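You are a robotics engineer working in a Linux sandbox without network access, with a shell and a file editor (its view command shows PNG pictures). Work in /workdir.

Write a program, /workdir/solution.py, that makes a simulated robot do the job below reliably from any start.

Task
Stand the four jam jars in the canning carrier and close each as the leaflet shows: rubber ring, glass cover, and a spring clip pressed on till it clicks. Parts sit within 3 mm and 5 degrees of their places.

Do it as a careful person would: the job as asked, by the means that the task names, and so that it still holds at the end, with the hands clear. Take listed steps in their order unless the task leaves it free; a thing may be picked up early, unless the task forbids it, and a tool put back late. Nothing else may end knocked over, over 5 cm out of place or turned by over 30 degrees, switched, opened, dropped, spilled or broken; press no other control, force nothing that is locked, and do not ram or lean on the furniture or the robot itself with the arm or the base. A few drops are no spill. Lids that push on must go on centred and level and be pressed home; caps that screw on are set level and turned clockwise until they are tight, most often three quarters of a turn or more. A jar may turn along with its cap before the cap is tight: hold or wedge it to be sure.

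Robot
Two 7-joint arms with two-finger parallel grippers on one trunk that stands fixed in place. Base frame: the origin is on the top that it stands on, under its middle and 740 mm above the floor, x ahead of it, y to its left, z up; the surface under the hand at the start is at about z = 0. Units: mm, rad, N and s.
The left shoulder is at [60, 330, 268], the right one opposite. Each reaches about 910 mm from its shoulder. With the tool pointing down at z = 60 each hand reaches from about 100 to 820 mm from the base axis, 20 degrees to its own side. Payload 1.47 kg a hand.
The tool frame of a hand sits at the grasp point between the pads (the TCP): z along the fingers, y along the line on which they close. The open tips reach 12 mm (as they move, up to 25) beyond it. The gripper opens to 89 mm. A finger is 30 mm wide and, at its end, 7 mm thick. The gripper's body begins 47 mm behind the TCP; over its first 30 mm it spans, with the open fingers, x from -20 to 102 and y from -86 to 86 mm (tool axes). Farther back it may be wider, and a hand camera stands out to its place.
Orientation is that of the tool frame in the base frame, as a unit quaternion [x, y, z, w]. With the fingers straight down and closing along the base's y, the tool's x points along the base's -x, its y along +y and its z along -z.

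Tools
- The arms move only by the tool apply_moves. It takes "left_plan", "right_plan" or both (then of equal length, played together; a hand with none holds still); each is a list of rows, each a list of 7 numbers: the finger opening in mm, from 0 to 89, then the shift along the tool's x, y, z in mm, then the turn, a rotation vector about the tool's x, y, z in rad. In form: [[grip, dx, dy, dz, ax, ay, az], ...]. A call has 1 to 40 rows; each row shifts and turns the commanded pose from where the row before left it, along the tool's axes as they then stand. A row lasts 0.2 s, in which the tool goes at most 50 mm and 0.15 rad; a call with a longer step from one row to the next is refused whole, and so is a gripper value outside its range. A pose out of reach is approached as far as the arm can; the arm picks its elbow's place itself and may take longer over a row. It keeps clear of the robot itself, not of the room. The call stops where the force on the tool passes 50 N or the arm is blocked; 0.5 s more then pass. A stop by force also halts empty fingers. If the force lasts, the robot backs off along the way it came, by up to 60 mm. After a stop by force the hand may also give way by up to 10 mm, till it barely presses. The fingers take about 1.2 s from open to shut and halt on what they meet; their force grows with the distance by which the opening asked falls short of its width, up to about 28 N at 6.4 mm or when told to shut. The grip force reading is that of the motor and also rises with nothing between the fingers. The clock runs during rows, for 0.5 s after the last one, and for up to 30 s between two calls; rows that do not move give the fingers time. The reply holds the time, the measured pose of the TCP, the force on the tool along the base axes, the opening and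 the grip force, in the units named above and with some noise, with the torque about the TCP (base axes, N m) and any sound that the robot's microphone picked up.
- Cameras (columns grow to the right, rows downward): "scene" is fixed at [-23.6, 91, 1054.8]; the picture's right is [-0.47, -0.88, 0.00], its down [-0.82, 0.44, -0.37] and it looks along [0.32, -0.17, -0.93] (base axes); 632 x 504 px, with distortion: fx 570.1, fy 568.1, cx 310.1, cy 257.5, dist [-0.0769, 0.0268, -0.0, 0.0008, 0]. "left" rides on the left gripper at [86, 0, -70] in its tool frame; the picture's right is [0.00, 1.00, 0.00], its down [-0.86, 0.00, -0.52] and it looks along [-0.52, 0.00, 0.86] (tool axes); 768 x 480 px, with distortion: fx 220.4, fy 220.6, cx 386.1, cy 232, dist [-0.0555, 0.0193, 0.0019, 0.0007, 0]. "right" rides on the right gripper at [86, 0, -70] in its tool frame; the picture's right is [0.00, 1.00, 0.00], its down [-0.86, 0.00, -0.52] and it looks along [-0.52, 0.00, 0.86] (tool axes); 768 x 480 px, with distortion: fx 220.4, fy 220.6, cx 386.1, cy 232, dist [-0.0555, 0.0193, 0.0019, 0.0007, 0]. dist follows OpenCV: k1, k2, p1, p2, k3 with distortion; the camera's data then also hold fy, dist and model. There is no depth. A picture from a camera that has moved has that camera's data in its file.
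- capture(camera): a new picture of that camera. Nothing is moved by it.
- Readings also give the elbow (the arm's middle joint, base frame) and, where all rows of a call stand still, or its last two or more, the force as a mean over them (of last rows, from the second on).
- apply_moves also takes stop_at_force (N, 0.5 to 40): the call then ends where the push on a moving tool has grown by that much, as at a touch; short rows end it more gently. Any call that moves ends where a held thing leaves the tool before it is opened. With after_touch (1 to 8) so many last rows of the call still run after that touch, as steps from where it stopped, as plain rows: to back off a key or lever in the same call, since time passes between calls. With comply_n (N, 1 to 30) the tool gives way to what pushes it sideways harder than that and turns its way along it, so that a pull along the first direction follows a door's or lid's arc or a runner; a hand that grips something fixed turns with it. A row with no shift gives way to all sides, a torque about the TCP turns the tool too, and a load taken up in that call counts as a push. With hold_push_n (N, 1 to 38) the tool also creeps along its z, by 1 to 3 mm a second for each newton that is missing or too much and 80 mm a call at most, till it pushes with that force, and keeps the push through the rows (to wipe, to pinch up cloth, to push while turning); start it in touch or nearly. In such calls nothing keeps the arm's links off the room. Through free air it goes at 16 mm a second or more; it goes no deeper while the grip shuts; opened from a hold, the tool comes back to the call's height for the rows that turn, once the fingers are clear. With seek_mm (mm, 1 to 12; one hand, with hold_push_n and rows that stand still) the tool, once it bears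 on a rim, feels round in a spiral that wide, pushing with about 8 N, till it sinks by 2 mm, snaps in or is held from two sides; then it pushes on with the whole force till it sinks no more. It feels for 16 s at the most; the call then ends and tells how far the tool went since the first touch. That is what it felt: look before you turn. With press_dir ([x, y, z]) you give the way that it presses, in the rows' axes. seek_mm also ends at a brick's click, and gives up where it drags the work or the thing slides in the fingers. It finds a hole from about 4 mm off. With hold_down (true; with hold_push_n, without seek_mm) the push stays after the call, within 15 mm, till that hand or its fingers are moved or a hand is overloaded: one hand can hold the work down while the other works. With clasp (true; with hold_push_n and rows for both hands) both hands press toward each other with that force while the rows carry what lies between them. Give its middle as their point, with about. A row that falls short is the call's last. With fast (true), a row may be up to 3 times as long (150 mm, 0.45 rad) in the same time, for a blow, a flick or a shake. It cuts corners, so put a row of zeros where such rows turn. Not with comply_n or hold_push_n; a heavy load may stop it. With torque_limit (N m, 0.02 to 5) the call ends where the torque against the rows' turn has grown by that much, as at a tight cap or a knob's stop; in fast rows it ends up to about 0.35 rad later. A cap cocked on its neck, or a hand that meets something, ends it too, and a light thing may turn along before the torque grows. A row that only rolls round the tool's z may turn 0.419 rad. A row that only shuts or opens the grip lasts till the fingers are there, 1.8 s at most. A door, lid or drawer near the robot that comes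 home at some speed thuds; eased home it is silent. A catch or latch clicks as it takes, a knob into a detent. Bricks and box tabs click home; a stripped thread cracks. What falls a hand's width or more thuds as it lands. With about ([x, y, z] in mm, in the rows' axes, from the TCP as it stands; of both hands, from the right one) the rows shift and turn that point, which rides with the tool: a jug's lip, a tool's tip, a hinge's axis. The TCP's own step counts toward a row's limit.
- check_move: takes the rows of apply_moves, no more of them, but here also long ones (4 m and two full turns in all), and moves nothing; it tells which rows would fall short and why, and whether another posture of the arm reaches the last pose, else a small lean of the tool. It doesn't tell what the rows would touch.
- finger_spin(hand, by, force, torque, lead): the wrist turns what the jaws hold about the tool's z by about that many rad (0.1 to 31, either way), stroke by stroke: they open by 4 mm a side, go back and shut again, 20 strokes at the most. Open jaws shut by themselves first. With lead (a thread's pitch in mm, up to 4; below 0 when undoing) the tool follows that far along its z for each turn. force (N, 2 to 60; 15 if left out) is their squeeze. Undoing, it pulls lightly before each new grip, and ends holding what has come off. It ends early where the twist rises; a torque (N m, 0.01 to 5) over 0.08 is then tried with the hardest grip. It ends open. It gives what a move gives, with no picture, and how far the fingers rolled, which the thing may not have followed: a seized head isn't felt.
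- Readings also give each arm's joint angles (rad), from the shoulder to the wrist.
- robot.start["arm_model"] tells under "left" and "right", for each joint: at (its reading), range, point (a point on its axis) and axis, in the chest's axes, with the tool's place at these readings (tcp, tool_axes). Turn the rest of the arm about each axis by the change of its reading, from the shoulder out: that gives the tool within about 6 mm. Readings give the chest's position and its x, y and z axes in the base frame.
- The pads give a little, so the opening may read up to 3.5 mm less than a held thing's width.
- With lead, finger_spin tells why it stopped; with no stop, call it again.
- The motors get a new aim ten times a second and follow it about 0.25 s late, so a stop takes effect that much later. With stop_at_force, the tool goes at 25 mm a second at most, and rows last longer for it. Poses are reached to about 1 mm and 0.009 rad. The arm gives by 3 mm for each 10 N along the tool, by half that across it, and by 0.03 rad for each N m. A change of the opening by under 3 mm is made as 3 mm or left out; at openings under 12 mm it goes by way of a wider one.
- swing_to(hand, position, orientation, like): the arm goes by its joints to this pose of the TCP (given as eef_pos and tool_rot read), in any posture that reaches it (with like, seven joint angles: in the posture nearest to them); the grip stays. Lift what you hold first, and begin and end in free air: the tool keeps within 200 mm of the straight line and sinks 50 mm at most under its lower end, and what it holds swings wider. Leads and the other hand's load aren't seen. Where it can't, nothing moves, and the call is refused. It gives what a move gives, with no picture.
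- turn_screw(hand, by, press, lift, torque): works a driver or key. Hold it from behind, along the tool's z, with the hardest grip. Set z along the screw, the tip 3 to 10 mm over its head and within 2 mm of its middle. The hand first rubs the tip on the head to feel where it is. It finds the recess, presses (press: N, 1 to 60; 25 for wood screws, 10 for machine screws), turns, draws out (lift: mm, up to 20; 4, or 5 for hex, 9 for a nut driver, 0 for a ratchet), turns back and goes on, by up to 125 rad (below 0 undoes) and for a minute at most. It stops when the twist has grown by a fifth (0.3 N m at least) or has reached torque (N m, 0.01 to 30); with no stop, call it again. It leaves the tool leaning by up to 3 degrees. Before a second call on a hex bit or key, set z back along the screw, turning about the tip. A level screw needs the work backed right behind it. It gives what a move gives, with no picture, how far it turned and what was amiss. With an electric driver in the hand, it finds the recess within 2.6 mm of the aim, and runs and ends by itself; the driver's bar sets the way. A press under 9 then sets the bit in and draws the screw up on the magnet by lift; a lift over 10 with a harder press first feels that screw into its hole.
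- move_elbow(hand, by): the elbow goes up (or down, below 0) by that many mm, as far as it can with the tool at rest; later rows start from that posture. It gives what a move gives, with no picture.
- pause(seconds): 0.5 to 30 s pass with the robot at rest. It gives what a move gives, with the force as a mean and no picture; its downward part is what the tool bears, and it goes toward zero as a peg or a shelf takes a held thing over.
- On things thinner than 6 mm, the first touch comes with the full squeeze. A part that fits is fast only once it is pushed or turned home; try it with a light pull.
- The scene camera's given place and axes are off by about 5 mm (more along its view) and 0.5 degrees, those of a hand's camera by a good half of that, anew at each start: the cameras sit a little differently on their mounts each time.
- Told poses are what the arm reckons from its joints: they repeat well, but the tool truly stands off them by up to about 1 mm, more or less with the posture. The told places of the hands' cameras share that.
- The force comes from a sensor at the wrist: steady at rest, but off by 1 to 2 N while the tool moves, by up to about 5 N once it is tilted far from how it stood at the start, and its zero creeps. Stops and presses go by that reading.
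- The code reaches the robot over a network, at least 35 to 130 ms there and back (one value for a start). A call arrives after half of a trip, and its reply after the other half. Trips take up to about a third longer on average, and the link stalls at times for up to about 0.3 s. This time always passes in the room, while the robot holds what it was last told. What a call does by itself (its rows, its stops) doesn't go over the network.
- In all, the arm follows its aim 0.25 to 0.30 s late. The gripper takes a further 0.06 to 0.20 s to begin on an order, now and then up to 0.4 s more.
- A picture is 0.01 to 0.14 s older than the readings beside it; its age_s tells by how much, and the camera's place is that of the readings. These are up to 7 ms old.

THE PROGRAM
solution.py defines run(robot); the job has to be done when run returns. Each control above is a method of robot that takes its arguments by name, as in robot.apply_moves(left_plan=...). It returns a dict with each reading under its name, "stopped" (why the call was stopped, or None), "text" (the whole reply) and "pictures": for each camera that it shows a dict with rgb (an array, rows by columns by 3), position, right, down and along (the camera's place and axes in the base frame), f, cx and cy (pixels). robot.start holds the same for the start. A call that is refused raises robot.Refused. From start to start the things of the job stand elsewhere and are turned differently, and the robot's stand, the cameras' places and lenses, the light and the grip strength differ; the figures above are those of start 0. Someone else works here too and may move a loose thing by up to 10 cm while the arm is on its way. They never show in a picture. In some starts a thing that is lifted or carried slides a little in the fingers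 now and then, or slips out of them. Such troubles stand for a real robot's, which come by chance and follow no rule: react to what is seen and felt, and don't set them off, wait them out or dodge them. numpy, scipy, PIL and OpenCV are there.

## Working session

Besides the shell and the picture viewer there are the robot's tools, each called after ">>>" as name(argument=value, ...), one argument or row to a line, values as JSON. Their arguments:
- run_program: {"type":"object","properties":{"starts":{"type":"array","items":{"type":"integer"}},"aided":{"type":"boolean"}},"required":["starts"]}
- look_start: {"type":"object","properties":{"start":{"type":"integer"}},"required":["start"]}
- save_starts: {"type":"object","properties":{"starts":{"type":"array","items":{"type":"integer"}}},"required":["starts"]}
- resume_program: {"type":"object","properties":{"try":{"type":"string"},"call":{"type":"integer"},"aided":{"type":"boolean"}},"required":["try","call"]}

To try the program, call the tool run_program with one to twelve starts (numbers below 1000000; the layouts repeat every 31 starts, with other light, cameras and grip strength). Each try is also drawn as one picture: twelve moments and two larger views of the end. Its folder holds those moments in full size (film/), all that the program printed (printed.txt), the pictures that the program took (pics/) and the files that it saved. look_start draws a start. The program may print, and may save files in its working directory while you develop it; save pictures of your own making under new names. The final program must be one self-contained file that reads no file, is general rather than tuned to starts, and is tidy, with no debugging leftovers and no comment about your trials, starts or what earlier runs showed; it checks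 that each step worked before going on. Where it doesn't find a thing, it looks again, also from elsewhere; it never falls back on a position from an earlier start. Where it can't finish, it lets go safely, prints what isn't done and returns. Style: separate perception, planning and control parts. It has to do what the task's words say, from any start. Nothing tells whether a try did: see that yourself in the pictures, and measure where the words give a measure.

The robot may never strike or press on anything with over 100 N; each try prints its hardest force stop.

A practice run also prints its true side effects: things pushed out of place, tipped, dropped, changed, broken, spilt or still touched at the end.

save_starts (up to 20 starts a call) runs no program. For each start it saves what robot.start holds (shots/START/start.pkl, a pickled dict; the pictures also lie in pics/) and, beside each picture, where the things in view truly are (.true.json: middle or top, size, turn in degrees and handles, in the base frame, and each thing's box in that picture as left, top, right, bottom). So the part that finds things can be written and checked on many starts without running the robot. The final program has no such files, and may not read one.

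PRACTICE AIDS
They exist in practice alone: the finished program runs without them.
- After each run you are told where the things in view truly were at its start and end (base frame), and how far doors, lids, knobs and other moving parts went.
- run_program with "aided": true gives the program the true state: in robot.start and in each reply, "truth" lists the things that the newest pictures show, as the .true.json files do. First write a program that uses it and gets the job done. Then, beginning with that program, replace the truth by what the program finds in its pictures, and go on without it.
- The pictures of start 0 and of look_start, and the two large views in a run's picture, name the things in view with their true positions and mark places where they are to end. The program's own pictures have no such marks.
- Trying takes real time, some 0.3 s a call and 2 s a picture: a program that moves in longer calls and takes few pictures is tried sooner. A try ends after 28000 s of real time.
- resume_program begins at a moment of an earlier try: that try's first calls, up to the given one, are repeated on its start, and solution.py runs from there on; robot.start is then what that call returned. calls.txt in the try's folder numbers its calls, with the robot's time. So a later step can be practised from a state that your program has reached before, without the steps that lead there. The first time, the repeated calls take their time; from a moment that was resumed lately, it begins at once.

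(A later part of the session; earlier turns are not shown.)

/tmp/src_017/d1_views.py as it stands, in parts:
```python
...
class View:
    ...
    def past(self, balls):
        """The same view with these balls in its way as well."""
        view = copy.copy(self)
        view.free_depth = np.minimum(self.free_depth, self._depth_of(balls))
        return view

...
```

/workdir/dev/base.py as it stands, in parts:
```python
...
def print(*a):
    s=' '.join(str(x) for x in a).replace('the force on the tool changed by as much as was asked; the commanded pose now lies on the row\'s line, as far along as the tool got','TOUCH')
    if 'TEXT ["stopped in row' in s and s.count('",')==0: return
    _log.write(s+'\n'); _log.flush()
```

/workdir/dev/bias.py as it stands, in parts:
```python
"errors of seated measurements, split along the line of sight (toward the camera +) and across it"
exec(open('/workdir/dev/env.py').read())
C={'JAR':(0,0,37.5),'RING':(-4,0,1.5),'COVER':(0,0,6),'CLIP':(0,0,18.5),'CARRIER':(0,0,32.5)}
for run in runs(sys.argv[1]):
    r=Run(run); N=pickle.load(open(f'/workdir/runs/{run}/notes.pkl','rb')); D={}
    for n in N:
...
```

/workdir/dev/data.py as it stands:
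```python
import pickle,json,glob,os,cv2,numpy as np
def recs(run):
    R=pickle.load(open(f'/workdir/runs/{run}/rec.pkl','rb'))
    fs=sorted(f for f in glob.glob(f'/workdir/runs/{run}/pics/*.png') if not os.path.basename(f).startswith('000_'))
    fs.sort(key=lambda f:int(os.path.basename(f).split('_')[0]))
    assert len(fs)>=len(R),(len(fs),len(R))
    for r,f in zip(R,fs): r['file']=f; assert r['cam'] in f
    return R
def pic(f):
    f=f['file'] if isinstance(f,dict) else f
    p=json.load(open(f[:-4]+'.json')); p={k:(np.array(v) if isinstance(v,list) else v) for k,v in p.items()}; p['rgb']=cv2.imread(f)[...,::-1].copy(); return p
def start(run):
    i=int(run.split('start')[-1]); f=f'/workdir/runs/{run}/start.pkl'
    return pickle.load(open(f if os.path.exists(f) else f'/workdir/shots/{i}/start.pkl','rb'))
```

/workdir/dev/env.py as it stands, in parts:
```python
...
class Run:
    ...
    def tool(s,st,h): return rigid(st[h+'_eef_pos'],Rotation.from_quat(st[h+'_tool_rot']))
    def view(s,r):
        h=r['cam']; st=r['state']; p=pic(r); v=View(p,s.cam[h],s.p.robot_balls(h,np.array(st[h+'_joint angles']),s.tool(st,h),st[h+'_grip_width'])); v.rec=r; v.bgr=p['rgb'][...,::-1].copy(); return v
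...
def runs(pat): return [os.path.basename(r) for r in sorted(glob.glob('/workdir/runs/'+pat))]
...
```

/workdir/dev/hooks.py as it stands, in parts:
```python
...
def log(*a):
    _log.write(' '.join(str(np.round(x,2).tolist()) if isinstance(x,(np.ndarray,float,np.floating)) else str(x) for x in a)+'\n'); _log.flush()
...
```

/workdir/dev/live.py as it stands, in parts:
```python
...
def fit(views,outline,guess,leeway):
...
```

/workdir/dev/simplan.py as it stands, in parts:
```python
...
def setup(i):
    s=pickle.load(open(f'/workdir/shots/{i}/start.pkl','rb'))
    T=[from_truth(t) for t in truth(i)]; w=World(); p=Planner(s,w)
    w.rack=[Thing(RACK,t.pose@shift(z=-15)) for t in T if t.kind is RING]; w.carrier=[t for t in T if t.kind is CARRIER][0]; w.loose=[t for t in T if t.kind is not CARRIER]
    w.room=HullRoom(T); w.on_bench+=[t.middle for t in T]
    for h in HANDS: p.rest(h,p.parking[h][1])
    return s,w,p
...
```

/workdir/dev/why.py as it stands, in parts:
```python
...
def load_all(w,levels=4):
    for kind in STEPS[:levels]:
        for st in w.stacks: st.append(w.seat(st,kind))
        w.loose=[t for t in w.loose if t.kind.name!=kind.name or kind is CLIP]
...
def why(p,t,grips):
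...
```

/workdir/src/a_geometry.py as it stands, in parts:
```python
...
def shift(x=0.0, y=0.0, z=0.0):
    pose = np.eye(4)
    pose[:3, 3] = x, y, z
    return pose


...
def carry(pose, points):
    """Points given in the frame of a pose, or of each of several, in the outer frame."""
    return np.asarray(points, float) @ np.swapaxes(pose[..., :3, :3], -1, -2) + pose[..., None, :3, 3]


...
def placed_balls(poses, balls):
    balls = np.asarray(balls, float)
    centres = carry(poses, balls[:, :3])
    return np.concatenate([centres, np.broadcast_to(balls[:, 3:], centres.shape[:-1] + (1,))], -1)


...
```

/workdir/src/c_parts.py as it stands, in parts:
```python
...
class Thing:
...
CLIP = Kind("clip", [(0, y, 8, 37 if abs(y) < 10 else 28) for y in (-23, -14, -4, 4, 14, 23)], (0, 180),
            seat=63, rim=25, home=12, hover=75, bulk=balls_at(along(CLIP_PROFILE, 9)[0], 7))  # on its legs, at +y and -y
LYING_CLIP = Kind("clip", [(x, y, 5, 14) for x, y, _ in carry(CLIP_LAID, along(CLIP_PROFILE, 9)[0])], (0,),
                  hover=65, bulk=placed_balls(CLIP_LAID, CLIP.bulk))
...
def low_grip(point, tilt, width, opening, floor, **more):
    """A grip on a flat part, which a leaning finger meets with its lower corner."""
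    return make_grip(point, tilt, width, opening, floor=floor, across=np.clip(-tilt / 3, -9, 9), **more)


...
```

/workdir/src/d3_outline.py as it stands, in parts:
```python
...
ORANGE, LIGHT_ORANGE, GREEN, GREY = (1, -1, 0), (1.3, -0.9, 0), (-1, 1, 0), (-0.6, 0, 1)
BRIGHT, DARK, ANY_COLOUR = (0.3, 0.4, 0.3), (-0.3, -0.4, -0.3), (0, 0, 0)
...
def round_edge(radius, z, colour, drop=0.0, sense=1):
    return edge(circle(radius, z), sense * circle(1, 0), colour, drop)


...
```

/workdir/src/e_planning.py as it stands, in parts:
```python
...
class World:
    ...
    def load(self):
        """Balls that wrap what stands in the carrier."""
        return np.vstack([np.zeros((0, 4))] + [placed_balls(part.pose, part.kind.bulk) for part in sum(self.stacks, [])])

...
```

```bash
cd /workdir && sed -n '2290,2860p' runs/022_start47/log.txt | grep -E 'see  cover|see  clip' | cut -c1-120 | sed 's/, /,/g'; ./lg 022_start47 2392 2416 110; python3 - <<'E'
import pickle
R=pickle.load(open('/workdir/runs/022_start47/rec.pkl','rb'))
last=None
for r in R[-45:]:
    x=[(t['name'][-5:],t['centre'],t['tilt']) for t in r['truth'] if abs(t['centre'][0]-575)<9 and abs(t['centre'][1]+188)<9 and 'ring' not in t['name'][-4:]]+[(t['centre'],t['yaw']) for t in r['truth'] if 'carrier' in t['name']]
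    if x!=last: print(r['n'],x)
    last=x
E
```

```text
    see  clip s 0.48 d [0.9,-0.1,0.0] [0.0,-0.3] err [-0.1,1.0,-0.5] yaw -1
    see  clip s 0.46 d [-0.2,0.2,0.0] [0.0,0.2] err [-0.2,0.7,-0.5] yaw -0
    see  clip s 0.42 d [-0.2,0.0,0.0] [0.0,0.5] err [-0.2,0.5,-0.5] yaw 0
    see  cover s 0.27 d [-0.1,-0.2,0.0] [0.0,0.0] err [-1.3,0.3,0.0]
    see  cover s 0.29 d [0.4,0.0,0.0] [0.0,0.0] err [-1.0,0.1,0.0]
    see  clip s 0.37 d [-2.8,0.1,0.0] [0.0,1.8] err [0.0,1.0,0.5] yaw 1
    see  clip s 0.41 d [-2.6,0.2,0.0] [0.0,0.7] err [0.2,1.0,0.5] yaw -0
    see  clip s 0.36 d [-0.2,-0.3,0.0] [0.0,1.4] err [-0.1,0.9,0.5] yaw 1
    see  clip s 0.41 d [0.8,2.1,0.0] [0.0,-1.3] err [1.9,2.0,0.5] yaw 0
    see  clip s 0.44 d [0.2,0.0,0.0] [0.0,0.0] err [2.1,1.8,0.5] yaw 0
    see  cover s 0.27 d [1.1,2.2,0.0] [0.0,0.0] err [-0.8,0.9,0.0]
    see  cover s 0.28 d [0.2,-0.1,0.0] [0.0,0.0] err [-0.7,0.6,0.0]
    see  clip s 0.35 d [-2.6,-0.1,0.0] [0.0,0.9] err [0.3,1.4,0.5] yaw 1
    see  clip s 0.4 d [-2.5,-0.2,0.0] [0.0,0.0] err [0.3,1.2,0.5] yaw 0
    see  clip s 0.35 d [-0.1,-0.3,0.0] [0.0,0.5] err [-0.0,1.0,0.5] yaw 1
    see  clip s 0.43 d [0.8,-0.1,0.0] [0.0,-1.3] err [0.5,0.5,0.5] yaw -1
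    see  clip s 0.49 d [0.1,0.5,0.0] [0.0,0.2] err [1.0,0.7,0.5] yaw -0
    see  cover s 0.26 d [0.8,-0.5,0.0] [0.0,0.0] err [-1.5,0.7,0.0]
    see  cover s 0.28 d [-0.0,-0.1,0.0] [0.0,0.0] err [-1.6,0.6,0.0]
    see  clip s 0.35 d [-2.2,2.0,0.0] [0.0,1.0] err [-0.8,0.6,0.5] yaw 1
    see  clip s 0.39 d [-2.0,2.1,0.0] [0.0,0.0] err [-0.5,0.5,0.5] yaw 0
    see  clip s 0.36 d [0.4,0.3,0.0] [0.0,0.6] err [-0.0,0.5,0.5] yaw 1
    see  clip s 0.42 d [0.5,0.4,0.0] [0.0,-1.0] err [0.7,0.4,0.5] yaw -0
    see  clip s 0.48 d [-0.1,0.1,0.0] [0.0,-0.6] err [-0.3,0.6,0.5] yaw -1
    see  cover s 0.26 d [0.9,2.5,0.0] [0.0,0.0] err [-1.1,0.8,0.0]
    see  cover s 0.27 d [0.2,-0.1,0.0] [0.0,0.0] err [-1.1,0.6,0.0]

1394 a r [574.4,-186.9,115.6] F [-8.1,-6.8,44.7] w21.6   aim [9.2,-0.9,29.6] 1.26
1395 a r [574.3,-186.8,115.6] F [-5.7,-6.7,43] w21.6   aim [9.9,-0.9,30.3] 1.56
1396 a r [574.3,-186.9,115.6] F [-6.6,-7.5,47.1] w21.6   aim [10.7,-1.1,31] 1.66
1397 a r [574.2,-186.8,115.5] F [-6.5,-7.6,46.9] w21.6   aim [11.3,-1.1,31.6] 1.68
1398 a r [574.1,-186.7,115.5] F [-3.8,-7.6,44.7] w21.6   aim [11.9,-1,32.3] 1.84
1399 a r [574.1,-186.8,115.5] F [-4.1,-6.5,46.4] w21.6   aim [12.6,-1.1,33] 1.84
1400 a r [574,-186.7,115.5] F [-2.5,-6.6,46.6] w21.6   aim [13.1,-1.1,33.7] 1.91
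1401 a r [574,-186.6,115.5] F [-3.3,-6.7,48.4] w21.6   aim [13.7,-1,34.4] 1.91
1402 a r [572.9,-186,115.7] F [0.9,-0.7,2.1] w21.6   aim [0.6,0.5,0.2] 0.16
PRESS False max 48.4
1403 a r [572.5,-186.7,115.2] F [1,-0.4,0.2] w32.4 
1404 a r [572.2,-186.4,190.1] F [0.4,-0.6,-0.1] w32.4   aim [-0.1,0.1,-0.4] 0.26
1405 cap
 see clip s 0.37 d [-2.8,0.1,0] [0,1.8] err [0,1,0.5] yaw 1
1406 swing r [568.3,-234,189.8] F [0.9,-1,-0.2] w32.4 dq 0.06 
1291 [('m jar', [573.0, -190.0, 43.0], 0), ('cover', [573.0, -189.0, 82.0], 0), ([513.0, -192.0, 33.0], 46.0)]
1356 [('m jar', [573.0, -190.0, 43.0], 0), ('cover', [573.0, -189.0, 82.0], 0), (' clip', [571.0, -188.0, 157.0], 0), ([513.0, -192.0, 33.0], 46.0)]
1358 [('m jar', [573.0, -190.0, 43.0], 0), ('cover', [573.0, -189.0, 82.0], 0), (' clip', [572.0, -186.0, 119.0], 0), ([513.0, -192.0, 33.0], 46.0)]
1405 [('m jar', [574.0, -191.0, 43.0], 0), ('cover', [574.0, -190.0, 82.0], 0), (' clip', [570.0, -188.0, 81.0], 0), ([514.0, -192.0, 33.0], 47.0)]
1422 [('m jar', [575.0, -190.0, 43.0], 0), ('cover', [575.0, -189.0, 82.0], 0), (' clip', [572.0, -186.0, 156.0], 0), ([514.0, -192.0, 33.0], 47.0)]
1425 [('m jar', [575.0, -190.0, 43.0], 0), ('cover', [575.0, -189.0, 82.0], 0), (' clip', [571.0, -189.0, 157.0], 0), ([514.0, -192.0, 33.0], 47.0)]
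1427 [('m jar', [575.0, -190.0, 43.0], 0), ('cover', [575.0, -189.0, 82.0], 0), (' clip', [574.0, -186.0, 118.0], 0), ([514.0, -192.0, 33.0], 47.0)]
1474 [('m jar', [575.0, -190.0, 43.0], 0), ('cover', [576.0, -190.0, 82.0], 0), (' clip', [572.0, -188.0, 81.0], 0), ([515.0, -192.0, 33.0], 47.0)]
1491 [('m jar', [575.0, -190.0, 43.0], 0), ('cover', [576.0, -190.0, 82.0], 0), (' clip', [573.0, -187.0, 156.0], 0), ([515.0, -192.0, 33.0], 47.0)]
1494 [('m jar', [575.0, -190.0, 43.0], 0), ('cover', [576.0, -190.0, 82.0], 0), (' clip', [574.0, -189.0, 157.0], 0), ([515.0, -192.0, 33.0], 47.0)]
1496 [('m jar', [575.0, -190.0, 43.0], 0), ('cover', [576.0, -190.0, 82.0], 0), (' clip', [575.0, -187.0, 119.0], 0), ([515.0, -192.0, 33.0], 47.0)]
1544 [('m jar', [577.0, -189.0, 43.0], 0), ('cover', [578.0, -188.0, 82.0], 0), (' clip', [575.0, -187.0, 81.0], 0), ([516.0, -191.0, 33.0], 47.0)]
1558 [('m jar', [577.0, -189.0, 43.0], 0), ('cover', [578.0, -188.0, 82.0], 0), (' clip', [576.0, -187.0, 81.0], 0), ([516.0, -191.0, 33.0], 47.0)]
1561 [('m jar', [577.0, -189.0, 43.0], 0), ('cover', [578.0, -189.0, 82.0], 0), (' clip', [576.0, -187.0, 156.0], 0), ([516.0, -191.0, 33.0], 47.0)]
1564 [('m jar', [577.0, -189.0, 43.0], 0), ('cover', [578.0, -189.0, 82.0], 0), (' clip', [575.0, -190.0, 157.0], 0), ([516.0, -191.0, 33.0], 47.0)]
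1566 [('m jar', [577.0, -189.0, 43.0], 0), ('cover', [578.0, -189.0, 82.0], 0), (' clip', [576.0, -186.0, 119.0], 0), ([516.0, -191.0, 33.0], 47.0)]
```

```bash
cd /workdir && n=$(grep -n '^1356 ' runs/022_start47/log.txt | cut -d: -f1); ./lg 022_start47 $((n-4)) $((n+92)) 110 | grep -v -E 'wide|tip ' | awk 'NR<19 || NR>34 || NR%4==0'
```

```text
1354 swing r [572.2,-188.8,191.2] F [0.6,-0.7,-0.4] w21.6 dq 0.04 
1355 a r [571.7,-188.6,191] F [0.7,-0.7,-0.4] w21.6 
1356 cap
 hand clip s 0.43 d [0,-1,0.8] [0,0] err [-0.2,-0.7,0.5] yaw 0
 see cover s 0.27 d [-0.1,-0.2,0] [0,0] err [-1.3,0.3,0]
1357 a r [572.2,-186.5,153] F [0.4,-0.7,-0.3] w21.6   aim [0.1,0.2,0] 0.11
1358 cap
 hand clip s 0.43 d [0.4,-0.3,-0.2] [0,0] err [-0.6,-1.3,0.2] yaw 0
 see cover s 0.29 d [0.4,0,0] [0,0] err [-1,0.1,0]
1359 a r [572.6,-186.3,148.5] F [0.7,-0.7,-0.5] w21.6   aim [0.3,0.2,0.3] 0.01
1360 a r [572.9,-186.3,143.1] F [0.6,-0.7,-0.4] w21.6   aim [0.6,0.2,-0.1] 0.01
1361 a r [572.9,-186.4,142.1] F [1,-0.1,-0.3] w21.6   aim [0.6,0.1,0.4] 0.01
1362 a r [572.6,-186.4,140.8] F [1,-0.3,-0.2] w21.6   aim [0.3,0.1,0.6] 0.01
1363 a r [572.8,-186.2,138.5] F [0.5,-0.5,-0.5] w21.6   aim [0.5,0.3,-0.2] 0.11
1364 a r [572.9,-186.6,137.8] F [0.1,-0.7,0] w21.6   aim [0.6,-0.1,0.6] 0.16
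1365 a r [572.9,-186.4,135.1] F [0.2,-0.6,-0.7] w21.6   aim [0.6,0.1,-0.6] 0.11
1366 a r [573,-186.5,134] F [0.8,-0.7,-0.4] w21.6   aim [0.7,0,-0.2] 0.01
1368 a r [572.6,-186.5,131.8] F [0.7,-0.6,-0.4] w21.6   aim [0.3,0,0.6] 0.01
1372 a r [572.5,-186.7,125.2] F [0.9,-0.5,-0.9] w21.6   aim [0.2,-0.2,0] 0.11
1376 a r [572.6,-186.5,119.6] F [1.1,-0.5,-0.8] w21.6   aim [0.3,0,0.4] 0.01
1380 a r [572.8,-186.7,115.7] F [-0.8,-1.1,4] w21.6   aim [0.5,-0.2,1.7] 0.01
1382 a r [572.9,-186.6,115.6] F [-1.9,-2,8.5] w21.6   aim [0.6,-0.1,5.6] 0.16
1383 a r [573.2,-186.7,115.6] F [-3.1,-2.2,11.8] w21.6   aim [1,-0.1,7.6] 0.16
1384 a r [573.8,-186.6,115.9] F [-5,-2.8,15.5] w21.6   aim [1.8,0,9.9] 0.11
1385 a r [573.8,-186.7,115.8] F [-4.3,-2.1,18] w21.6   aim [2.3,-0.1,11.8] 0.16
1386 a r [573.9,-186.7,115.8] F [-4.8,-3.8,20.8] w21.6   aim [2.9,-0.1,13.8] 0.28
1387 a r [574.1,-186.8,115.8] F [-6.2,-3.2,24.1] w21.6   aim [3.6,-0.2,15.8] 0.28
1388 a r [574.2,-186.9,115.7] F [-6.4,-3.5,26.8] w21.6   aim [4.4,-0.3,17.7] 0.44
1389 a r [574.3,-186.9,115.7] F [-6.4,-4.4,29.4] w21.6   aim [5.2,-0.4,19.7] 0.67
1390 a r [574.3,-186.9,115.7] F [-6.2,-4.8,32] w21.6   aim [5.9,-0.5,21.7] 0.77
1391 a r [574.4,-186.9,115.8] F [-8.2,-5.1,35] w21.6   aim [6.8,-0.6,23.8] 0.91
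1392 a r [574.5,-186.9,115.7] F [-7.9,-5.8,37.4] w21.6   aim [7.7,-0.7,25.7] 1.05
1393 a r [574.4,-186.9,115.7] F [-7.3,-6.1,40.2] w21.6   aim [8.4,-0.8,27.7] 1.16
1394 a r [574.4,-186.9,115.6] F [-8.1,-6.8,44.7] w21.6   aim [9.2,-0.9,29.6] 1.26
1395 a r [574.3,-186.8,115.6] F [-5.7,-6.7,43] w21.6   aim [9.9,-0.9,30.3] 1.56
1396 a r [574.3,-186.9,115.6] F [-6.6,-7.5,47.1] w21.6   aim [10.7,-1.1,31] 1.66
1397 a r [574.2,-186.8,115.5] F [-6.5,-7.6,46.9] w21.6   aim [11.3,-1.1,31.6] 1.68
1398 a r [574.1,-186.7,115.5] F [-3.8,-7.6,44.7] w21.6   aim [11.9,-1,32.3] 1.84
```

```bash
cd /workdir && for f in runs/01[5-7]*/log.txt runs/022*/log.txt; do echo -n "$(echo $f | cut -d/ -f2): "; grep -E '^HIGH clip|^PRESS' $f | grep -B1 PRESS | grep -v '^--' | paste - - | awk '{printf "%s:%s%d ", $3, ($5=="True"?"":"NO"), $7}'; echo; done 2>/dev/null
```

```text
015_start0: 
015_start1: 
015_start2: 
015_start3: 
016_start0: 
016_start2: 
017_start0: 3.35:11 2.45:19 3.55:15 
017_start2: 
017_start32: 
017_start34: 
017_start36: 4.85:21 4.22:13 2.67:16 5.35:17 
017_start38: 2.46:14 2.19:13 
022_start31: 2.24:29 2.93:17 1.42:23 3.1:26 
022_start35: 0.32:NO49 2.52:37 2.81:23 0.95:NO49 0.72:43 3.8:26 
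022_start38: 2.42:12 4.34:20 2.37:18 
022_start41: 1.49:20 1.82:19 3.42:22 1.85:17 
022_start42: 4.14:20 4.31:20 2.53:15 
022_start46: 2.29:17 2.32:13 2.79:14 2.38:23 
022_start47: 2.93:18 0.05:13 1.5:21 0.49:NO48 1.11:NO46 1.05:NO46 2.52:22 
022_start61: 
```

```bash
cd /workdir && python3 - <<'E'
import re,glob
for f in sorted(glob.glob('runs/022*/log.txt')):
    L=open(f).read().split('\n')
    for i,l in enumerate(L):
        if l.startswith('PRESS'):
            j=i
            while not L[j].startswith('HIGH'): j-=1
            rows=[re.match(r'\d+ apply \w \[(.*?)\] F \[(.*?)\] w (\S+)',x) for x in L[j-8:i]]; rows=[r for r in rows if r]
            z0=float(rows[3].group(1).split(',')[2])-float(L[j].split()[2])
            s=' '.join('%.1f:%.0f'%(float(r.group(1).split(',')[2])-z0,float(r.group(2).split(',')[2])) for r in rows[:-1][:13])
            print(f[14:16],l.split()[1][0],s)
E
```

```text
31 T 5.2:-0 3.5:0 2.3:1 2.2:4 2.3:6 2.2:10 2.2:13 2.1:17 2.1:20 2.0:23 1.8:26 1.0:29
31 T 4.6:0 3.7:0 3.2:2 2.9:3 2.4:7 2.3:11 2.0:14 1.6:17
31 T 5.7:0 3.5:0 2.4:0 1.4:4 1.3:5 1.3:9 1.2:13 1.1:17 1.0:20 0.2:24
31 T 4.6:0 3.4:2 3.4:3 3.1:4 3.0:9 3.0:12 3.0:14 3.0:18 2.9:20 2.7:24 1.7:26
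35 F 1.4:0 0.3:2 0.3:3 0.3:6 0.3:8 0.3:13 0.3:16 0.3:20 0.1:23 0.1:26 0.1:28 0.0:31 0.0:34
35 T 4.9:1 3.9:1 2.5:2 2.5:3 2.1:6 1.7:8 1.7:12 1.7:16 1.6:19 1.6:22 1.8:26 1.8:29 1.7:32
35 T 3.3:1 2.9:1 2.9:2 2.8:5 2.7:8 2.4:11 2.1:14 2.1:16 2.0:19 1.9:21 1.1:24
35 F 2.5:0 1.2:0 1.0:3 1.0:6 1.0:9 1.0:13 1.0:16 1.0:20 1.0:23 1.0:26 0.8:29 0.8:33 0.8:35
35 T 3.8:1 2.4:1 1.1:1 0.7:4 0.5:7 0.5:11 0.7:14 0.6:17 0.6:21 0.6:25 0.7:28 0.6:31 0.6:34
35 T 6.4:-0 4.3:-0 4.0:1 3.8:2 3.4:6 3.3:11 3.3:15 3.2:19 3.2:23 2.2:26
38 T 5.1:0 4.0:-0 2.9:-0 2.4:4 2.4:6 2.3:10 1.9:12
38 T 6.1:-0 5.1:0 4.4:1 4.3:3 4.2:6 4.2:10 4.1:14 3.9:18 3.4:21
38 T 5.6:0 3.3:1 2.4:1 2.4:3 2.1:8 2.0:12 1.9:16 1.2:19
41 T 3.9:0 2.5:0 1.8:0 1.5:5 1.5:6 1.4:11 1.1:14 1.0:19 -0.0:21
41 T 5.6:0 4.3:0 2.9:0 1.8:3 1.8:5 1.7:10 1.6:13 1.5:17 0.8:20
41 T 5.2:0 4.2:0 3.6:1 3.4:4 3.4:6 3.2:10 3.1:15 2.8:18 2.0:22
41 T 3.5:0 2.3:0 2.0:2 1.8:3 1.8:7 1.8:11 1.8:15 0.8:17
42 T 7.1:0 6.1:0 3.3:0 4.1:3 3.9:6 3.8:7 3.3:10 3.3:13 3.1:15 3.0:18 3.1:19 2.7:21
42 T 7.3:0 5.9:0 4.5:1 4.3:4 4.3:7 4.3:10 4.2:11 4.3:14 4.3:16 4.1:19 3.3:21
42 T 4.0:0 2.7:2 2.7:2 2.5:4 2.5:5 2.4:9 2.4:10 2.3:11 2.2:14 1.6:16
46 T 4.7:0 2.8:1 2.6:3 2.3:5 2.1:7 1.9:11 1.6:14 1.1:17
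46 T 4.6:1 3.6:1 2.6:1 2.3:4 2.4:6 2.3:9 2.1:12 1.2:14
46 T 5.6:1 3.2:1 3.0:3 2.8:5 2.5:6 2.0:9 1.8:12 1.3:14
46 T 3.4:0 2.7:1 2.6:2 2.4:4 1.9:8 1.9:10 1.9:12 1.8:15 1.7:18 1.5:21 0.9:23
47 T 4.0:1 3.1:2 3.0:2 2.9:4 2.8:7 2.9:10 2.8:12 2.5:13 2.4:16 1.6:18
47 T 2.2:0 1.2:0 0.0:2 0.0:3 -0.0:6 0.1:9 0.0:12 -0.8:13
47 T 2.4:-0 1.6:2 1.5:2 1.5:4 1.5:7 1.5:9 1.4:11 1.4:14 1.3:16 1.2:19 1.1:21 0.4:21
47 F 2.9:-1 0.7:-1 0.6:2 0.5:4 0.4:6 0.4:8 0.4:12 0.7:16 0.6:18 0.6:21 0.6:24 0.5:27 0.5:29
47 F 2.5:-0 1.2:1 1.2:2 1.1:3 1.0:7 0.9:11 0.9:14 0.9:17 0.8:18 0.8:22 0.7:23 0.7:28 0.6:31
47 F 3.5:-0 2.2:0 1.0:2 1.0:3 0.8:6 0.5:8 0.5:9 0.5:13 0.3:15 0.3:19 0.3:21 0.3:24 0.3:27
47 T 5.6:-0 4.1:-0 3.0:-0 2.5:3 2.4:5 2.3:8 2.3:12 2.2:15 1.8:16 1.7:18 1.2:22
```

```bash
cd /workdir && cat > dev/t_cov.py <<'E'
"variants of the seated cover's outline, judged against the clip in the same picture"
exec(open('/workdir/dev/env.py').read())
S=[]
for run in runs('017*')+runs('022*'):
    if not os.path.exists(f'/workdir/runs/{run}/notes.pkl'): continue
    r=Run(run); N=pickle.load(open(f'/workdir/runs/{run}/notes.pkl','rb'))
    for n in N:
        if n['kind']=='COVER' and n['seated'] and n['what']=='see ' and n['truth'] and n['score']>0.16:
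            c=[m for m in N if m['rec']==n['rec'] and m['kind']=='CLIP' and m['what']=='hand' and m['truth']]
            if not c: continue
            e=carry(c[0]['pose'],[(0,0,18.5)])[0]-c[0]['truth']['centre']
            jars=[t for t in r.R[n['rec']]['truth'] if 'jar' in t['name'] and np.abs(np.subtract(t['centre'],n['truth']['centre']))[:2].max()<5]
            if np.abs(e).max()>4 or np.abs(n['pose'][:2,3]-n['truth']['centre'][:2]).max()>5: continue
            v=r.view(r.R[n['rec']]).past(placed_balls(c[0]['pose'],CLIP.bulk)); v.bgr=None
            S.append((run,v,n['guess'],np.array(n['truth']['centre'][:2]),np.array((jars or [n['truth']])[0]['centre'][:2]),e[:2]))
print(len(S))
G=(-0.6,1.2,-0.3)
V={'now':round_edge(27.2,11.1,G),'z12':round_edge(27.2,12,G),'r26.6z12':round_edge(26.6,12,G),'r27.5z12':round_edge(27.5,12,G),'z12.6':round_edge(27.2,12.6,G),
 'ringfoot':np.vstack([round_edge(27.2,11.1,G),round_edge(27.3,0,ORANGE,drop=3)]),
 'ringfoot12':np.vstack([round_edge(27.2,12,G),round_edge(27.3,0,ORANGE,drop=3)]),
 'any':round_edge(27.4,11.1,ANY_COLOUR,drop=14)}
for k,o in V.items():
    E=[]
    for run,v,g,t,j,e in S:
        p,s=fit([v],o,g,(5,5,0,0,0,0)); R=v.tool[:2,:2]
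        E.append(np.r_[(p[:2,3]-t)@R,(p[:2,3]-t-e)@R,(p[:2,3]-j-e)@R,s])
    E=np.array(E); print('%-10s'%k,'abs',E[:,:2].mean(0),E[:,:2].std(0),'rel',E[:,2:4].mean(0),E[:,2:4].std(0),'reljar',E[:,4:6].mean(0),E[:,4:6].std(0),'max',np.hypot(*E[:,4:6].T).max().round(1),'s',E[:,6].min().round(2),E[:,6].mean().round(2))
E
python3 dev/t_cov.py
```

```text
50
now        abs [-0.3  -0.16] [0.97 0.56] rel [-1.13 -0.18] [0.73 0.65] reljar [-1.18 -0.37] [0.89 0.84] max 3.1 s 0.21 0.29
z12        abs [ 0.31 -0.08] [1.22 0.57] rel [-0.52 -0.11] [1.01 0.69] reljar [-0.57 -0.29] [1.02 0.92] max 2.9 s 0.2 0.28
r26.6z12   abs [ 0.19 -0.12] [0.96 0.45] rel [-0.64 -0.14] [0.7  0.59] reljar [-0.69 -0.32] [0.92 0.83] max 2.7 s 0.22 0.28
r27.5z12   abs [0.34 0.01] [1.27 0.6 ] rel [-0.49 -0.01] [1.08 0.66] reljar [-0.54 -0.2 ] [1.05 0.86] max 3.2 s 0.16 0.27
z12.6      abs [ 0.65 -0.06] [1.23 0.64] rel [-0.18 -0.08] [1.03 0.71] reljar [-0.23 -0.27] [1.03 0.92] max 2.6 s 0.19 0.28
ringfoot   abs [-0.1 -0.1] [1.19 0.62] rel [-0.93 -0.12] [1.06 0.73] reljar [-0.97 -0.3 ] [0.81 0.99] max 3.0 s 0.1 0.19
ringfoot12 abs [0.26 0.  ] [1.14 0.59] rel [-0.58 -0.02] [1.05 0.71] reljar [-0.62 -0.21] [0.85 0.93] max 2.7 s 0.09 0.19
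any        abs [-0.58 -0.17] [0.84 0.54] rel [-1.42 -0.2 ] [0.66 0.58] reljar [-1.46 -0.38] [0.92 0.88] max 3.2 s 0.34 0.45
```

```bash
cd /workdir && python3 - <<'E'
s=open('dev/t_cov.py').read()
a=s.index("V={"); b=s.index("for k,o in V")
s=s[:a]+"""V={'r%.1fz%.1f'%(r,z):round_edge(r,z,G) for r,z in((26.6,12.6),(26.2,12),(26.2,12.6),(25.8,12.3),(26.4,13))}
V['any12']=round_edge(27.2,12,ANY_COLOUR,drop=15); V['any12.6']=round_edge(27,12.6,ANY_COLOUR,drop=15)
V['both']=np.vstack([round_edge(26.5,12.5,G),round_edge(27.2,12,ANY_COLOUR,drop=15)])
V['both2']=np.vstack([round_edge(26.5,12.5,G),round_edge(27.2,12.5,ANY_COLOUR,drop=13)])
"""+s[b:]
open('dev/t_cov.py','w').write(s)
E
python3 dev/t_cov.py
```

```text
50
r26.6z12.6 abs [ 0.52 -0.09] [0.96 0.5 ] rel [-0.31 -0.12] [0.72 0.58] reljar [-0.36 -0.3 ] [0.93 0.83] max 2.4 s 0.22 0.29
r26.2z12.0 abs [-0.03 -0.16] [1.06 0.64] rel [-0.87 -0.18] [0.87 0.74] reljar [-0.91 -0.37] [1.01 1.01] max 3.2 s 0.2 0.26
r26.2z12.6 abs [ 0.36 -0.14] [1.07 0.54] rel [-0.48 -0.16] [0.86 0.69] reljar [-0.52 -0.35] [1.04 0.95] max 3.1 s 0.21 0.27
r25.8z12.3 abs [-0.02 -0.26] [1.24 0.89] rel [-0.86 -0.28] [1.17 0.91] reljar [-0.9  -0.47] [1.23 1.19] max 3.8 s 0.18 0.24
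r26.4z13.0 abs [ 0.73 -0.11] [0.99 0.45] rel [-0.1  -0.13] [0.75 0.6 ] reljar [-0.15 -0.32] [0.94 0.84] max 2.6 s 0.22 0.28
any12      abs [-0.25 -0.16] [0.89 0.53] rel [-1.09 -0.18] [0.71 0.54] reljar [-1.13 -0.37] [0.98 0.88] max 3.0 s 0.34 0.44
any12.6    abs [-0.04 -0.08] [1.22 0.58] rel [-0.88 -0.1 ] [1.13 0.63] reljar [-0.92 -0.29] [1.19 0.89] max 6.2 s 0.35 0.45
both       abs [ 0.11 -0.16] [0.98 0.5 ] rel [-0.72 -0.18] [0.71 0.56] reljar [-0.77 -0.37] [1.02 0.85] max 2.9 s 0.29 0.35
both2      abs [ 0.31 -0.17] [0.83 0.48] rel [-0.52 -0.19] [0.63 0.54] reljar [-0.57 -0.37] [0.83 0.83] max 2.5 s 0.29 0.36
```

```bash
cd /workdir && ls runs | sed 's/_start/ /' | awk '{a[$1]=a[$1]" "$2} END{for(k in a) print k, a[k]}' | sort; ls dev; cat dev/data.py; du -sh runs; df -h /workdir | tail -1
```

```text
003  0
004  0
005  0
006  0
007  0
008  0
009  0
010  0
011  0
012  1 12 16 22 23 30 4 6 8 9
013  0 4
014  0
015  0 1 2 3
016  0 2
017  0 2 32 34 36 38
018  0
019  0
020  16 33 37
021  33 37 39 44
022  31 35 38 41 42 46 47 61
base.py
bench.py
bias.py
cal0.pkl
cal0.py
collect.py
data.py
env.py
ex1.py
ex10.py
ex11.py
ex2.py
ex3.py
ex4.py
ex5.py
ex6.py
ex7.py
ex8.py
ex9.py
geo0.py
hooks.py
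kin0.py
live.py
ov.py
ov2.py
probe.py
refit.py
seated.py
show.py
simplan.py
slides.py
spd.py
sub.py
t1.py
t_bias.py
t_cal.py
t_cov.py
t_det.py
t_fit.py
t_hand.py
t_jar.py
t_present.py
t_ref.py
t_rim.py
t_see.py
t_self.py
t_self2.py
t_sign.py
t_up.py
vw.py
why.py
import pickle,json,glob,os,cv2,numpy as np
def recs(run):
    R=pickle.load(open(f'/workdir/runs/{run}/rec.pkl','rb'))
    fs=sorted(f for f in glob.glob(f'/workdir/runs/{run}/pics/*.png') if not os.path.basename(f).startswith('000_'))
    fs.sort(key=lambda f:int(os.path.basename(f).split('_')[0]))
    assert len(fs)>=len(R),(len(fs),len(R))
    for r,f in zip(R,fs): r['file']=f; assert r['cam'] in f
    return R
def pic(f):
    f=f['file'] if isinstance(f,dict) else f
    p=json.load(open(f[:-4]+'.json')); p={k:(np.array(v) if isinstance(v,list) else v) for k,v in p.items()}; p['rgb']=cv2.imread(f)[...,::-1].copy(); return p
def start(run):
    i=int(run.split('start')[-1]); f=f'/workdir/runs/{run}/start.pkl'
    return pickle.load(open(f if os.path.exists(f) else f'/workdir/shots/{i}/start.pkl','rb'))
3.0G	runs
/dev/vda        252G  4.7G   77G   6% /
```

```bash
cd /workdir && grep -n -E 'STOCK|MOVE|TROUBLE|STOP stopped( \(|:)|50 N' runs/022_start47/log.txt | sed -n '17,42p' | cut -c1-210; grep -n 'STOP' runs/022_start47/log.txt | grep -v 'has grown\|touch' | cut -c1-250 | head
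```

```text
1014:TROUBLE the arm fell short of its goal
1018:MOVE left cover [216.0, -282.0, 0.0] -> seat [511.0, -129.0, 76.0] tilt 0 w 55 cost 1.99 cpu 0.07
1076:MOVE left clip [710.0, 102.0, 0.0] -> spot [280.0, -60.0, 0.0] tilt 0 w 61 cost 4.02 cpu 21.11
1097:566 swing l [620.9, 19.6, 98.0] F [-0.8, -3.0, 0.4] w 49.0 0.0 t 725.0 1647 dq 0.35 q [0.469, 0.712, 0.045, 1.403, -0.024, 1.025, -1.005] STOP stopped (left hand): the held thing left the tool; the command
1098:TROUBLE a clip slipped out of the fingers
1142:STOCK False [('clip', 746, 222, 0, -91), ('clip', 611, 82, 0, -112), ('clip', 752, -192, 0, -139)] carrier [512.84, -191.43] 46.21 leaflet [478.35, 235.56]
1180:STOCK False [('clip', 744, 221, 0, -92), ('clip', 751, -193, 0, -140), ('clip', 611, 81, 0, -112)] carrier [512.84, -191.43] 46.21 leaflet [478.35, 235.56]
1181:MOVE left clip [605.0, 65.0, 0.0] -> spot [265.0, -150.0, 0.0] tilt 0 w 61 cost 4.68 cpu 18.92
1193:TROUBLE the hand met something on its way down
1237:STOCK False [('clip', 746, 222, 0, -91), ('clip', 611, 82, 0, -111), ('clip', 752, -192, 0, -139)] carrier [512.84, -191.43] 46.21 leaflet [478.35, 235.56]
1275:STOCK False [('clip', 745, 221, 0, -92), ('clip', 751, -193, 0, -140), ('clip', 611, 81, 0, -112)] carrier [512.84, -191.43] 46.21 leaflet [478.35, 235.56]
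1276:MOVE left clip [605.0, 64.0, 0.0] -> spot [265.0, -150.0, 0.0] tilt 0 w 61 cost 4.67 cpu 21.95
1301:TROUBLE a clip is not where it was seen
1345:STOCK True [('clip', 586, 165, 0, -116), ('clip', 746, 222, 0, -92), ('clip', 752, -192, 0, -139), ('clipS', 644, 79, 0, 13)] carrier [512.84, -191.43] 46.21 leaflet [478.35, 235.56]
1346:MOVE left clip [644.0, 79.0, 0.0] -> seat [514.0, -131.0, 63.0] tilt 0 w 21.6 cost 1.24 cpu 0.03
1369:TROUBLE a clip is not quite where it was seen
1373:MOVE left clip [659.0, 81.0, 0.0] -> seat [514.0, -131.0, 63.0] tilt 0 w 21.6 cost 0.48 cpu 0.02
1388:TROUBLE the fingers missed a clip
1432:STOCK False [('clip', 602, 164, 0, -150), ('clip', 752, -192, 0, -138), ('clip', 746, 222, 0, -92)] carrier [512.84, -191.43] 46.21 leaflet [478.35, 235.56]
1470:STOCK False [('clip', 602, 164, 0, -150), ('clip', 745, 222, 0, -92), ('clip', 752, -193, 0, -140)] carrier [512.84, -191.43] 46.21 leaflet [478.35, 235.56]
1471:MOVE left clip [586.0, 155.0, 0.0] -> spot [265.0, -150.0, 0.0] tilt 0 w 61 cost 4.91 cpu 18.81
1520:MOVE left clip [267.0, -154.0, 0.0] -> spot [280.0, -30.0, 0.0] tilt 55 w 61 cost 1.94 cpu 1.86
1565:MOVE left clip [281.0, -28.0, 0.0] -> seat [514.0, -131.0, 63.0] tilt 0 w 21.6 cost 0.02 cpu 0.02
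1662:MOVE right clip [738.0, -204.0, 0.0] -> spot [280.0, -60.0, 0.0] tilt 0 w 61 cost 5.64 cpu 16.4
1713:MOVE left clip [278.0, -60.0, 0.0] -> spot [160.0, 165.0, 0.0] tilt 55 w 61 cost 3.11 cpu 4.64
1762:MOVE right clip [161.0, 166.0, 0.0] -> seat [513.0, -250.0, 63.0] tilt 0 w 21.6 cost 1.34 cpu 0.05
651:350 apply r [389.5, -72.3, 27.1] F [0.2, -0.3, 0.4] w 18.7 0.1 t 454.9 1024  STOP stopped in row 2 (right hand): the force on the tool changed by as much as was asked; the commanded pose now lies on the 
763:406 apply r [385.2, -71.3, 27.1] F [0.7, -0.3, 0.5] w 18.7 0.1 t 522.3 1185  STOP stopped in row 2 (right hand): the force on the tool changed by as much as was asked; the commanded pose now lies on the 
1097:566 swing l [620.9, 19.6, 98.0] F [-0.8, -3.0, 0.4] w 49.0 0.0 t 725.0 1647 dq 0.35 q [0.469, 0.712, 0.045, 1.403, -0.024, 1.025, -1.005] STOP stopped (left hand): the held thing left the tool; the commanded pose is now the measured one 
1191:652 apply l [611.0, 79.2, 28.9] F [-0.6, 0.7, 2.5] w 75.6 0.1 t 873.9 1890  STOP stopped in row 4 (left hand): the force on the tool changed by as much as was asked; the commanded pose now lies on the  
1192:653 apply l [611.6, 78.5, 28.7] F [-0.2, 0.0, 3.1] w 76.0 0.5 t 875.2 1893  STOP stopped in row 2 (left hand): the force on the tool changed by as much as was asked; the commanded pose now lies on the  
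1977:1164 apply l [162.0, -167.6, 53.1] F [0.6, 0.4, 1.1] w 32.0 0.0 t 1633.8 3338  STOP stopped in row 4 (left hand): the force on the tool changed by as much as was asked; the commanded pose now lies on the  
1989:1170 swing l [253.8, -195.4, 149.7] F [6.9, 3.4, 1.0] w 10.1 0.1 t 1640.2 3356 dq 0.60 q [1.215, 0.377, 0.007, 1.78, -0.01, 0.99, -0.089] STOP stopped (left hand): the held thing left the tool; the commanded pose is now the measured one 
2096:1246 apply l [278.2, 58.8, 53.4] F [0.8, 0.9, 0.2] w 21.6 23.4 t 1749.0 3563  STOP stopped in row 1 (left hand): the force on the tool passed its limit at 50 N (the readings are from after the stop); the 
2544:1470 apply r [574.8, -185.7, 115.6] F [-1.1, -1.2, 4.3] w 21.6 27.9 t 2015.7 4655  STOP stopped in row 1 (right hand): the force on the tool passed its limit at 50 N (the readings are from after the stop); th 
```

```bash
cd /workdir && ./lg 022_start47 2080 2100 110; ./lg 022_start47 1181 1193 110; ./lg 022_start47 1346 1390 110 | grep -E 'cap|see|wide|tip|hand|TROU'; ./lg 022_start47 2540 2546; python3 dev/show.py 022_start47 649-651 719-731 806-822
```

```text
MOVE left clip [278,60,0] -> seat [451,-192,63] tilt 0 w 21.6 cost 1.42 cpu 0.03
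1236 swing r [351,-328.8,519.9] F [0.5,-0.5,-0.7] w76.3 dq 0.01 
1237 a r [349.8,-329.6,519.8] F [0.9,-0.3,-0.2] w76.3 
1238 a l [349.9,329.7,519.8] F [1,0.6,0] w31.7 
1239 swing l [277.7,59.5,127.8] F [0.7,0.5,0.2] w31.7 dq 0.02 
1240 a l [277.7,59.6,127.7] F [0.8,0.8,0.4] w31.7 
1241 cap
 see clip s 0.39 d [0.3,1.7,0] [0,1] err [0.9,-0.3,-0.5] yaw -0
1242 a l [278.4,59.2,67.7] F [0.7,0.8,0.2] w31.7   aim [-0.5,0.5,-0.5] 0.11
1243 cap
 see clip s 0.43 d [0.4,-0.3,0] [0,0.9] err [0.5,-0.4,-0.5] yaw 1
1244 a l [278.3,58.9,53] F [1.2,1,2.2] w31.7   aim [-0.2,0.3,0.2] 0.16
1245 cap
 see clip s 0.48 d [-0.1,0.1,0] [0,-1.4] err [0.6,-0.4,-0.5] yaw -0
1246 a l [278.2,58.8,53.4] F [0.8,0.9,0.2] w21.6 STOP1
1247 a l [278.2,58.1,128.7] F [0.7,0.7,-0.1] w21.6   aim [0,-0.7,0.3] 0.16
1248 cap
 hand clip s 0.36 d [-2,-0.7,2] [0,0] err [-1.9,-2.8,2.3] yaw 0

MOVE left clip [605,65,0] -> spot [265,-150,0] tilt 0 w 61 cost 4.68 cpu 18.92
646 a l [599.6,200,219.8] F [0.4,0.3,0.5] w75.6 
647 swing l [610.9,78,87.3] F [0.2,0.3,0.5] w75.6 dq 0.02 
648 a l [610.9,78.1,87.7] F [0.4,0.1,0.9] w75.6 
649 cap
 see clip s 0.3 d [0.1,-0.2,0] [0,0.4] err [1.3,0.8,0] yaw 1 tilt 90
650 a l [610.6,78.1,40.5] F [0.5,0.1,0.8] w75.6   aim [0.6,-0.5,-0.3] 0.16
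651 cap
 see clip s 0.28 d [-0.3,0,0] [0,0.4] err [1.2,1.1,0] yaw 1 tilt 90
652 a l [611,79.2,28.9] F [-0.6,0.7,2.5] w75.6 STOP4
653 a l [611.6,78.5,28.7] F [-0.2,0,3.1] w76 STOP2
TROUBLE the hand met something on its way down
796 cap
 see clip s 0.31 d [10.6,-2,0] [0,1.2] 
800 cap
803 cap
806 cap
 see clip s 0.24 d [15,-1.7,0] [0,2.8] 
 wide clip s 0.34 d [2.4,-0.3,-12.3] [0,-2.2] 
 hand clip s 0.35 d [0,0,-0.3] [0,0] 
 tip clip s 0.37 d [-2,-0.1,-0.4] [5,0] 
TROUBLE a clip is not quite where it was seen
812 cap
 see clip s 0.35 d [-2.4,-0.2,0] [0,-1.6] 
814 cap
 see clip s 0.38 d [3.2,1.2,0] [0,-0.5] 
816 cap
 see clip s 0.25 d [-1.5,2,0] [0,-0.7] err [-1.9,-4.6,-0.5] yaw -1 tilt 177
TROUBLE the fingers missed a clip

1468 a r [575.4,-185.9,115.2] F [-6.6,-8.6,46.6] w21.6   aim [11,-1.9,30.8] 1.62
1469 a r [575.3,-185.8,115.2] F [-5,-8.8,46.3] w21.6   aim [11.6,-2,31.5] 1.75
1470 a r [574.8,-185.7,115.6] F [-1.1,-1.2,4.3] w21.6 STOP1
1471 a r [575,-185.8,115.8] F [1.2,-1,3] w21.6   aim [0.9,-0.4,0.2] 0.61
```

```bash
cd /workdir && sed -n 1,120p src/a_geometry.py | grep -v '^$' | head -100; cat > /tmp/w2.py <<'E'
exec(open('/workdir/dev/why.py').read().split("if __name__=='__main__'")[0]+open('/workdir/dev/why.py').read().split("if __name__=='__main__'")[0][:0])
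s,w,p=setup(11); load_all(w); t=Thing(LYING_CLIP,shift(181,-312)); w.loose=[t]
why(p,t,[low_grip((-31.7, 0, 10), tilt, 10.5, 26, 2, yaw=yaw) for tilt in (45,52,60) for yaw in (90,270)]+[low_grip((-9, y, 10), tilt, 3, 22, 2, yaw=yaw) for y in (-29.2, 29.2) for tilt in (-20,35,50) for yaw in (0, 180)])
E
python3 /tmp/w2.py
```

```text
"""Stand four jam jars in the canning carrier and close each with ring, cover and clip.
The file has five parts: geometry, the robot's body, perception, planning and control.
Lengths are in mm; angles are in degrees, except for those of the joints.
"""
import contextlib
import copy
import functools
import heapq
import itertools
from dataclasses import dataclass, field, replace
import cv2
import numpy as np
from scipy import ndimage
from scipy.optimize import least_squares
from scipy.spatial import ConvexHull, cKDTree
from scipy.spatial.transform import Rotation
# ======================================================================================
# Geometry: poses are 4 x 4 matrices; a part's frame lies in the middle of its underside
# ======================================================================================
inv = np.linalg.inv
def shift(x=0.0, y=0.0, z=0.0):
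    pose = np.eye(4)
    pose[:3, 3] = x, y, z
    return pose
def _turn(degrees, i, j):
    c, s = np.cos(np.radians(degrees)), np.sin(np.radians(degrees))
    pose = np.eye(4)
    pose[i, i], pose[i, j], pose[j, i], pose[j, j] = c, -s, s, c
    return pose
def roll(degrees):
    return _turn(degrees, 1, 2)
def pitch(degrees):
    return _turn(degrees, 2, 0)
def spin(degrees):
    return _turn(degrees, 0, 1)
def rigid(position, rotation):
    pose = shift(*position)
    pose[:3, :3] = rotation.as_matrix()
    return pose
def carry(pose, points):
    """Points given in the frame of a pose, or of each of several, in the outer frame."""
    return np.asarray(points, float) @ np.swapaxes(pose[..., :3, :3], -1, -2) + pose[..., None, :3, 3]
def heading(pose):
    return np.degrees(np.arctan2(pose[1, 0], pose[0, 0]))
def lean(pose):
    return np.degrees(np.arccos(np.clip(pose[..., 2, 2], -1, 1)))
def wrap(degrees, period=360):
    return (degrees + period / 2) % period - period / 2
def apart(a, b):
    """Distance between two poses as seen from above."""
    return float(np.hypot(*(a[:2, 3] - b[:2, 3])))
def misfit(a, b):
    """How far two upright poses are apart, and by how much their headings differ."""
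    return apart(a, b), abs(wrap(heading(a) - heading(b)))
def circle(radius, z, count=72):
    angles = np.linspace(0, 2 * np.pi, count, endpoint=False)
    return np.c_[radius * np.cos(angles), radius * np.sin(angles), np.full(count, z)]
def along(corners, spacing=1.5):
    """Points spread along a line through the corners, and the line's direction at each."""
    corners = np.array(corners, float)
    points, directions = [], []
    for a, b in zip(corners, corners[1:]):
        count = max(1, round(np.linalg.norm(b - a) / spacing))
        points += [a + (b - a) * (index + 0.5) / count for index in range(count)]
        directions += [(b - a) / np.linalg.norm(b - a)] * count
    return np.array(points), np.array(directions)
def balls_at(centres, radius):
    return np.c_[centres, np.full(len(centres), radius)]
def placed_balls(poses, balls):
    balls = np.asarray(balls, float)
    centres = carry(poses, balls[:, :3])
    return np.concatenate([centres, np.broadcast_to(balls[:, 3:], centres.shape[:-1] + (1,))], -1)
def ball_gaps(balls, others):
    """For each set of balls, its least distance from the other balls."""
    a, b = balls.astype(np.float32), np.swapaxes(others, -1, -2).astype(np.float32)
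    squares = ((a[..., :3] ** 2).sum(-1, keepdims=True) + (b[..., :3, :] ** 2).sum(-2, keepdims=True)
               - 2 * a[..., :3] @ b[..., :3, :])
    return (np.sqrt(np.maximum(squares, 0)) - a[..., 3:] - b[..., 3:, :]).min((1, 2))
DOWNWARD = roll(180)  # fingers straight down, camera on the side of +x
left w 10.5 tilt 45 z [-0.  -0.7] -5 0 {'other': -2} {'other': -2}
right w 10.5 tilt 45 z [-0.  -0.7] -16 0 {'lee': -15, 'col': 3} {'lee': -13, 'col': 3}
left w 10.5 tilt 52 z [-0.  -0.8] -1 0 {'other': 1} {'other': 2}
left w 10.5 tilt 60 z [-0.  -0.9] -7 0 {'pole': -8, 'other': 1} {'other': 6}
left w 3 tilt 20 z [-0.3 -0. ] -6 0 {'world': -7} {}
left w 3 tilt 35 z [-0.6  0. ] -13 0 {'world': -14} {}
```

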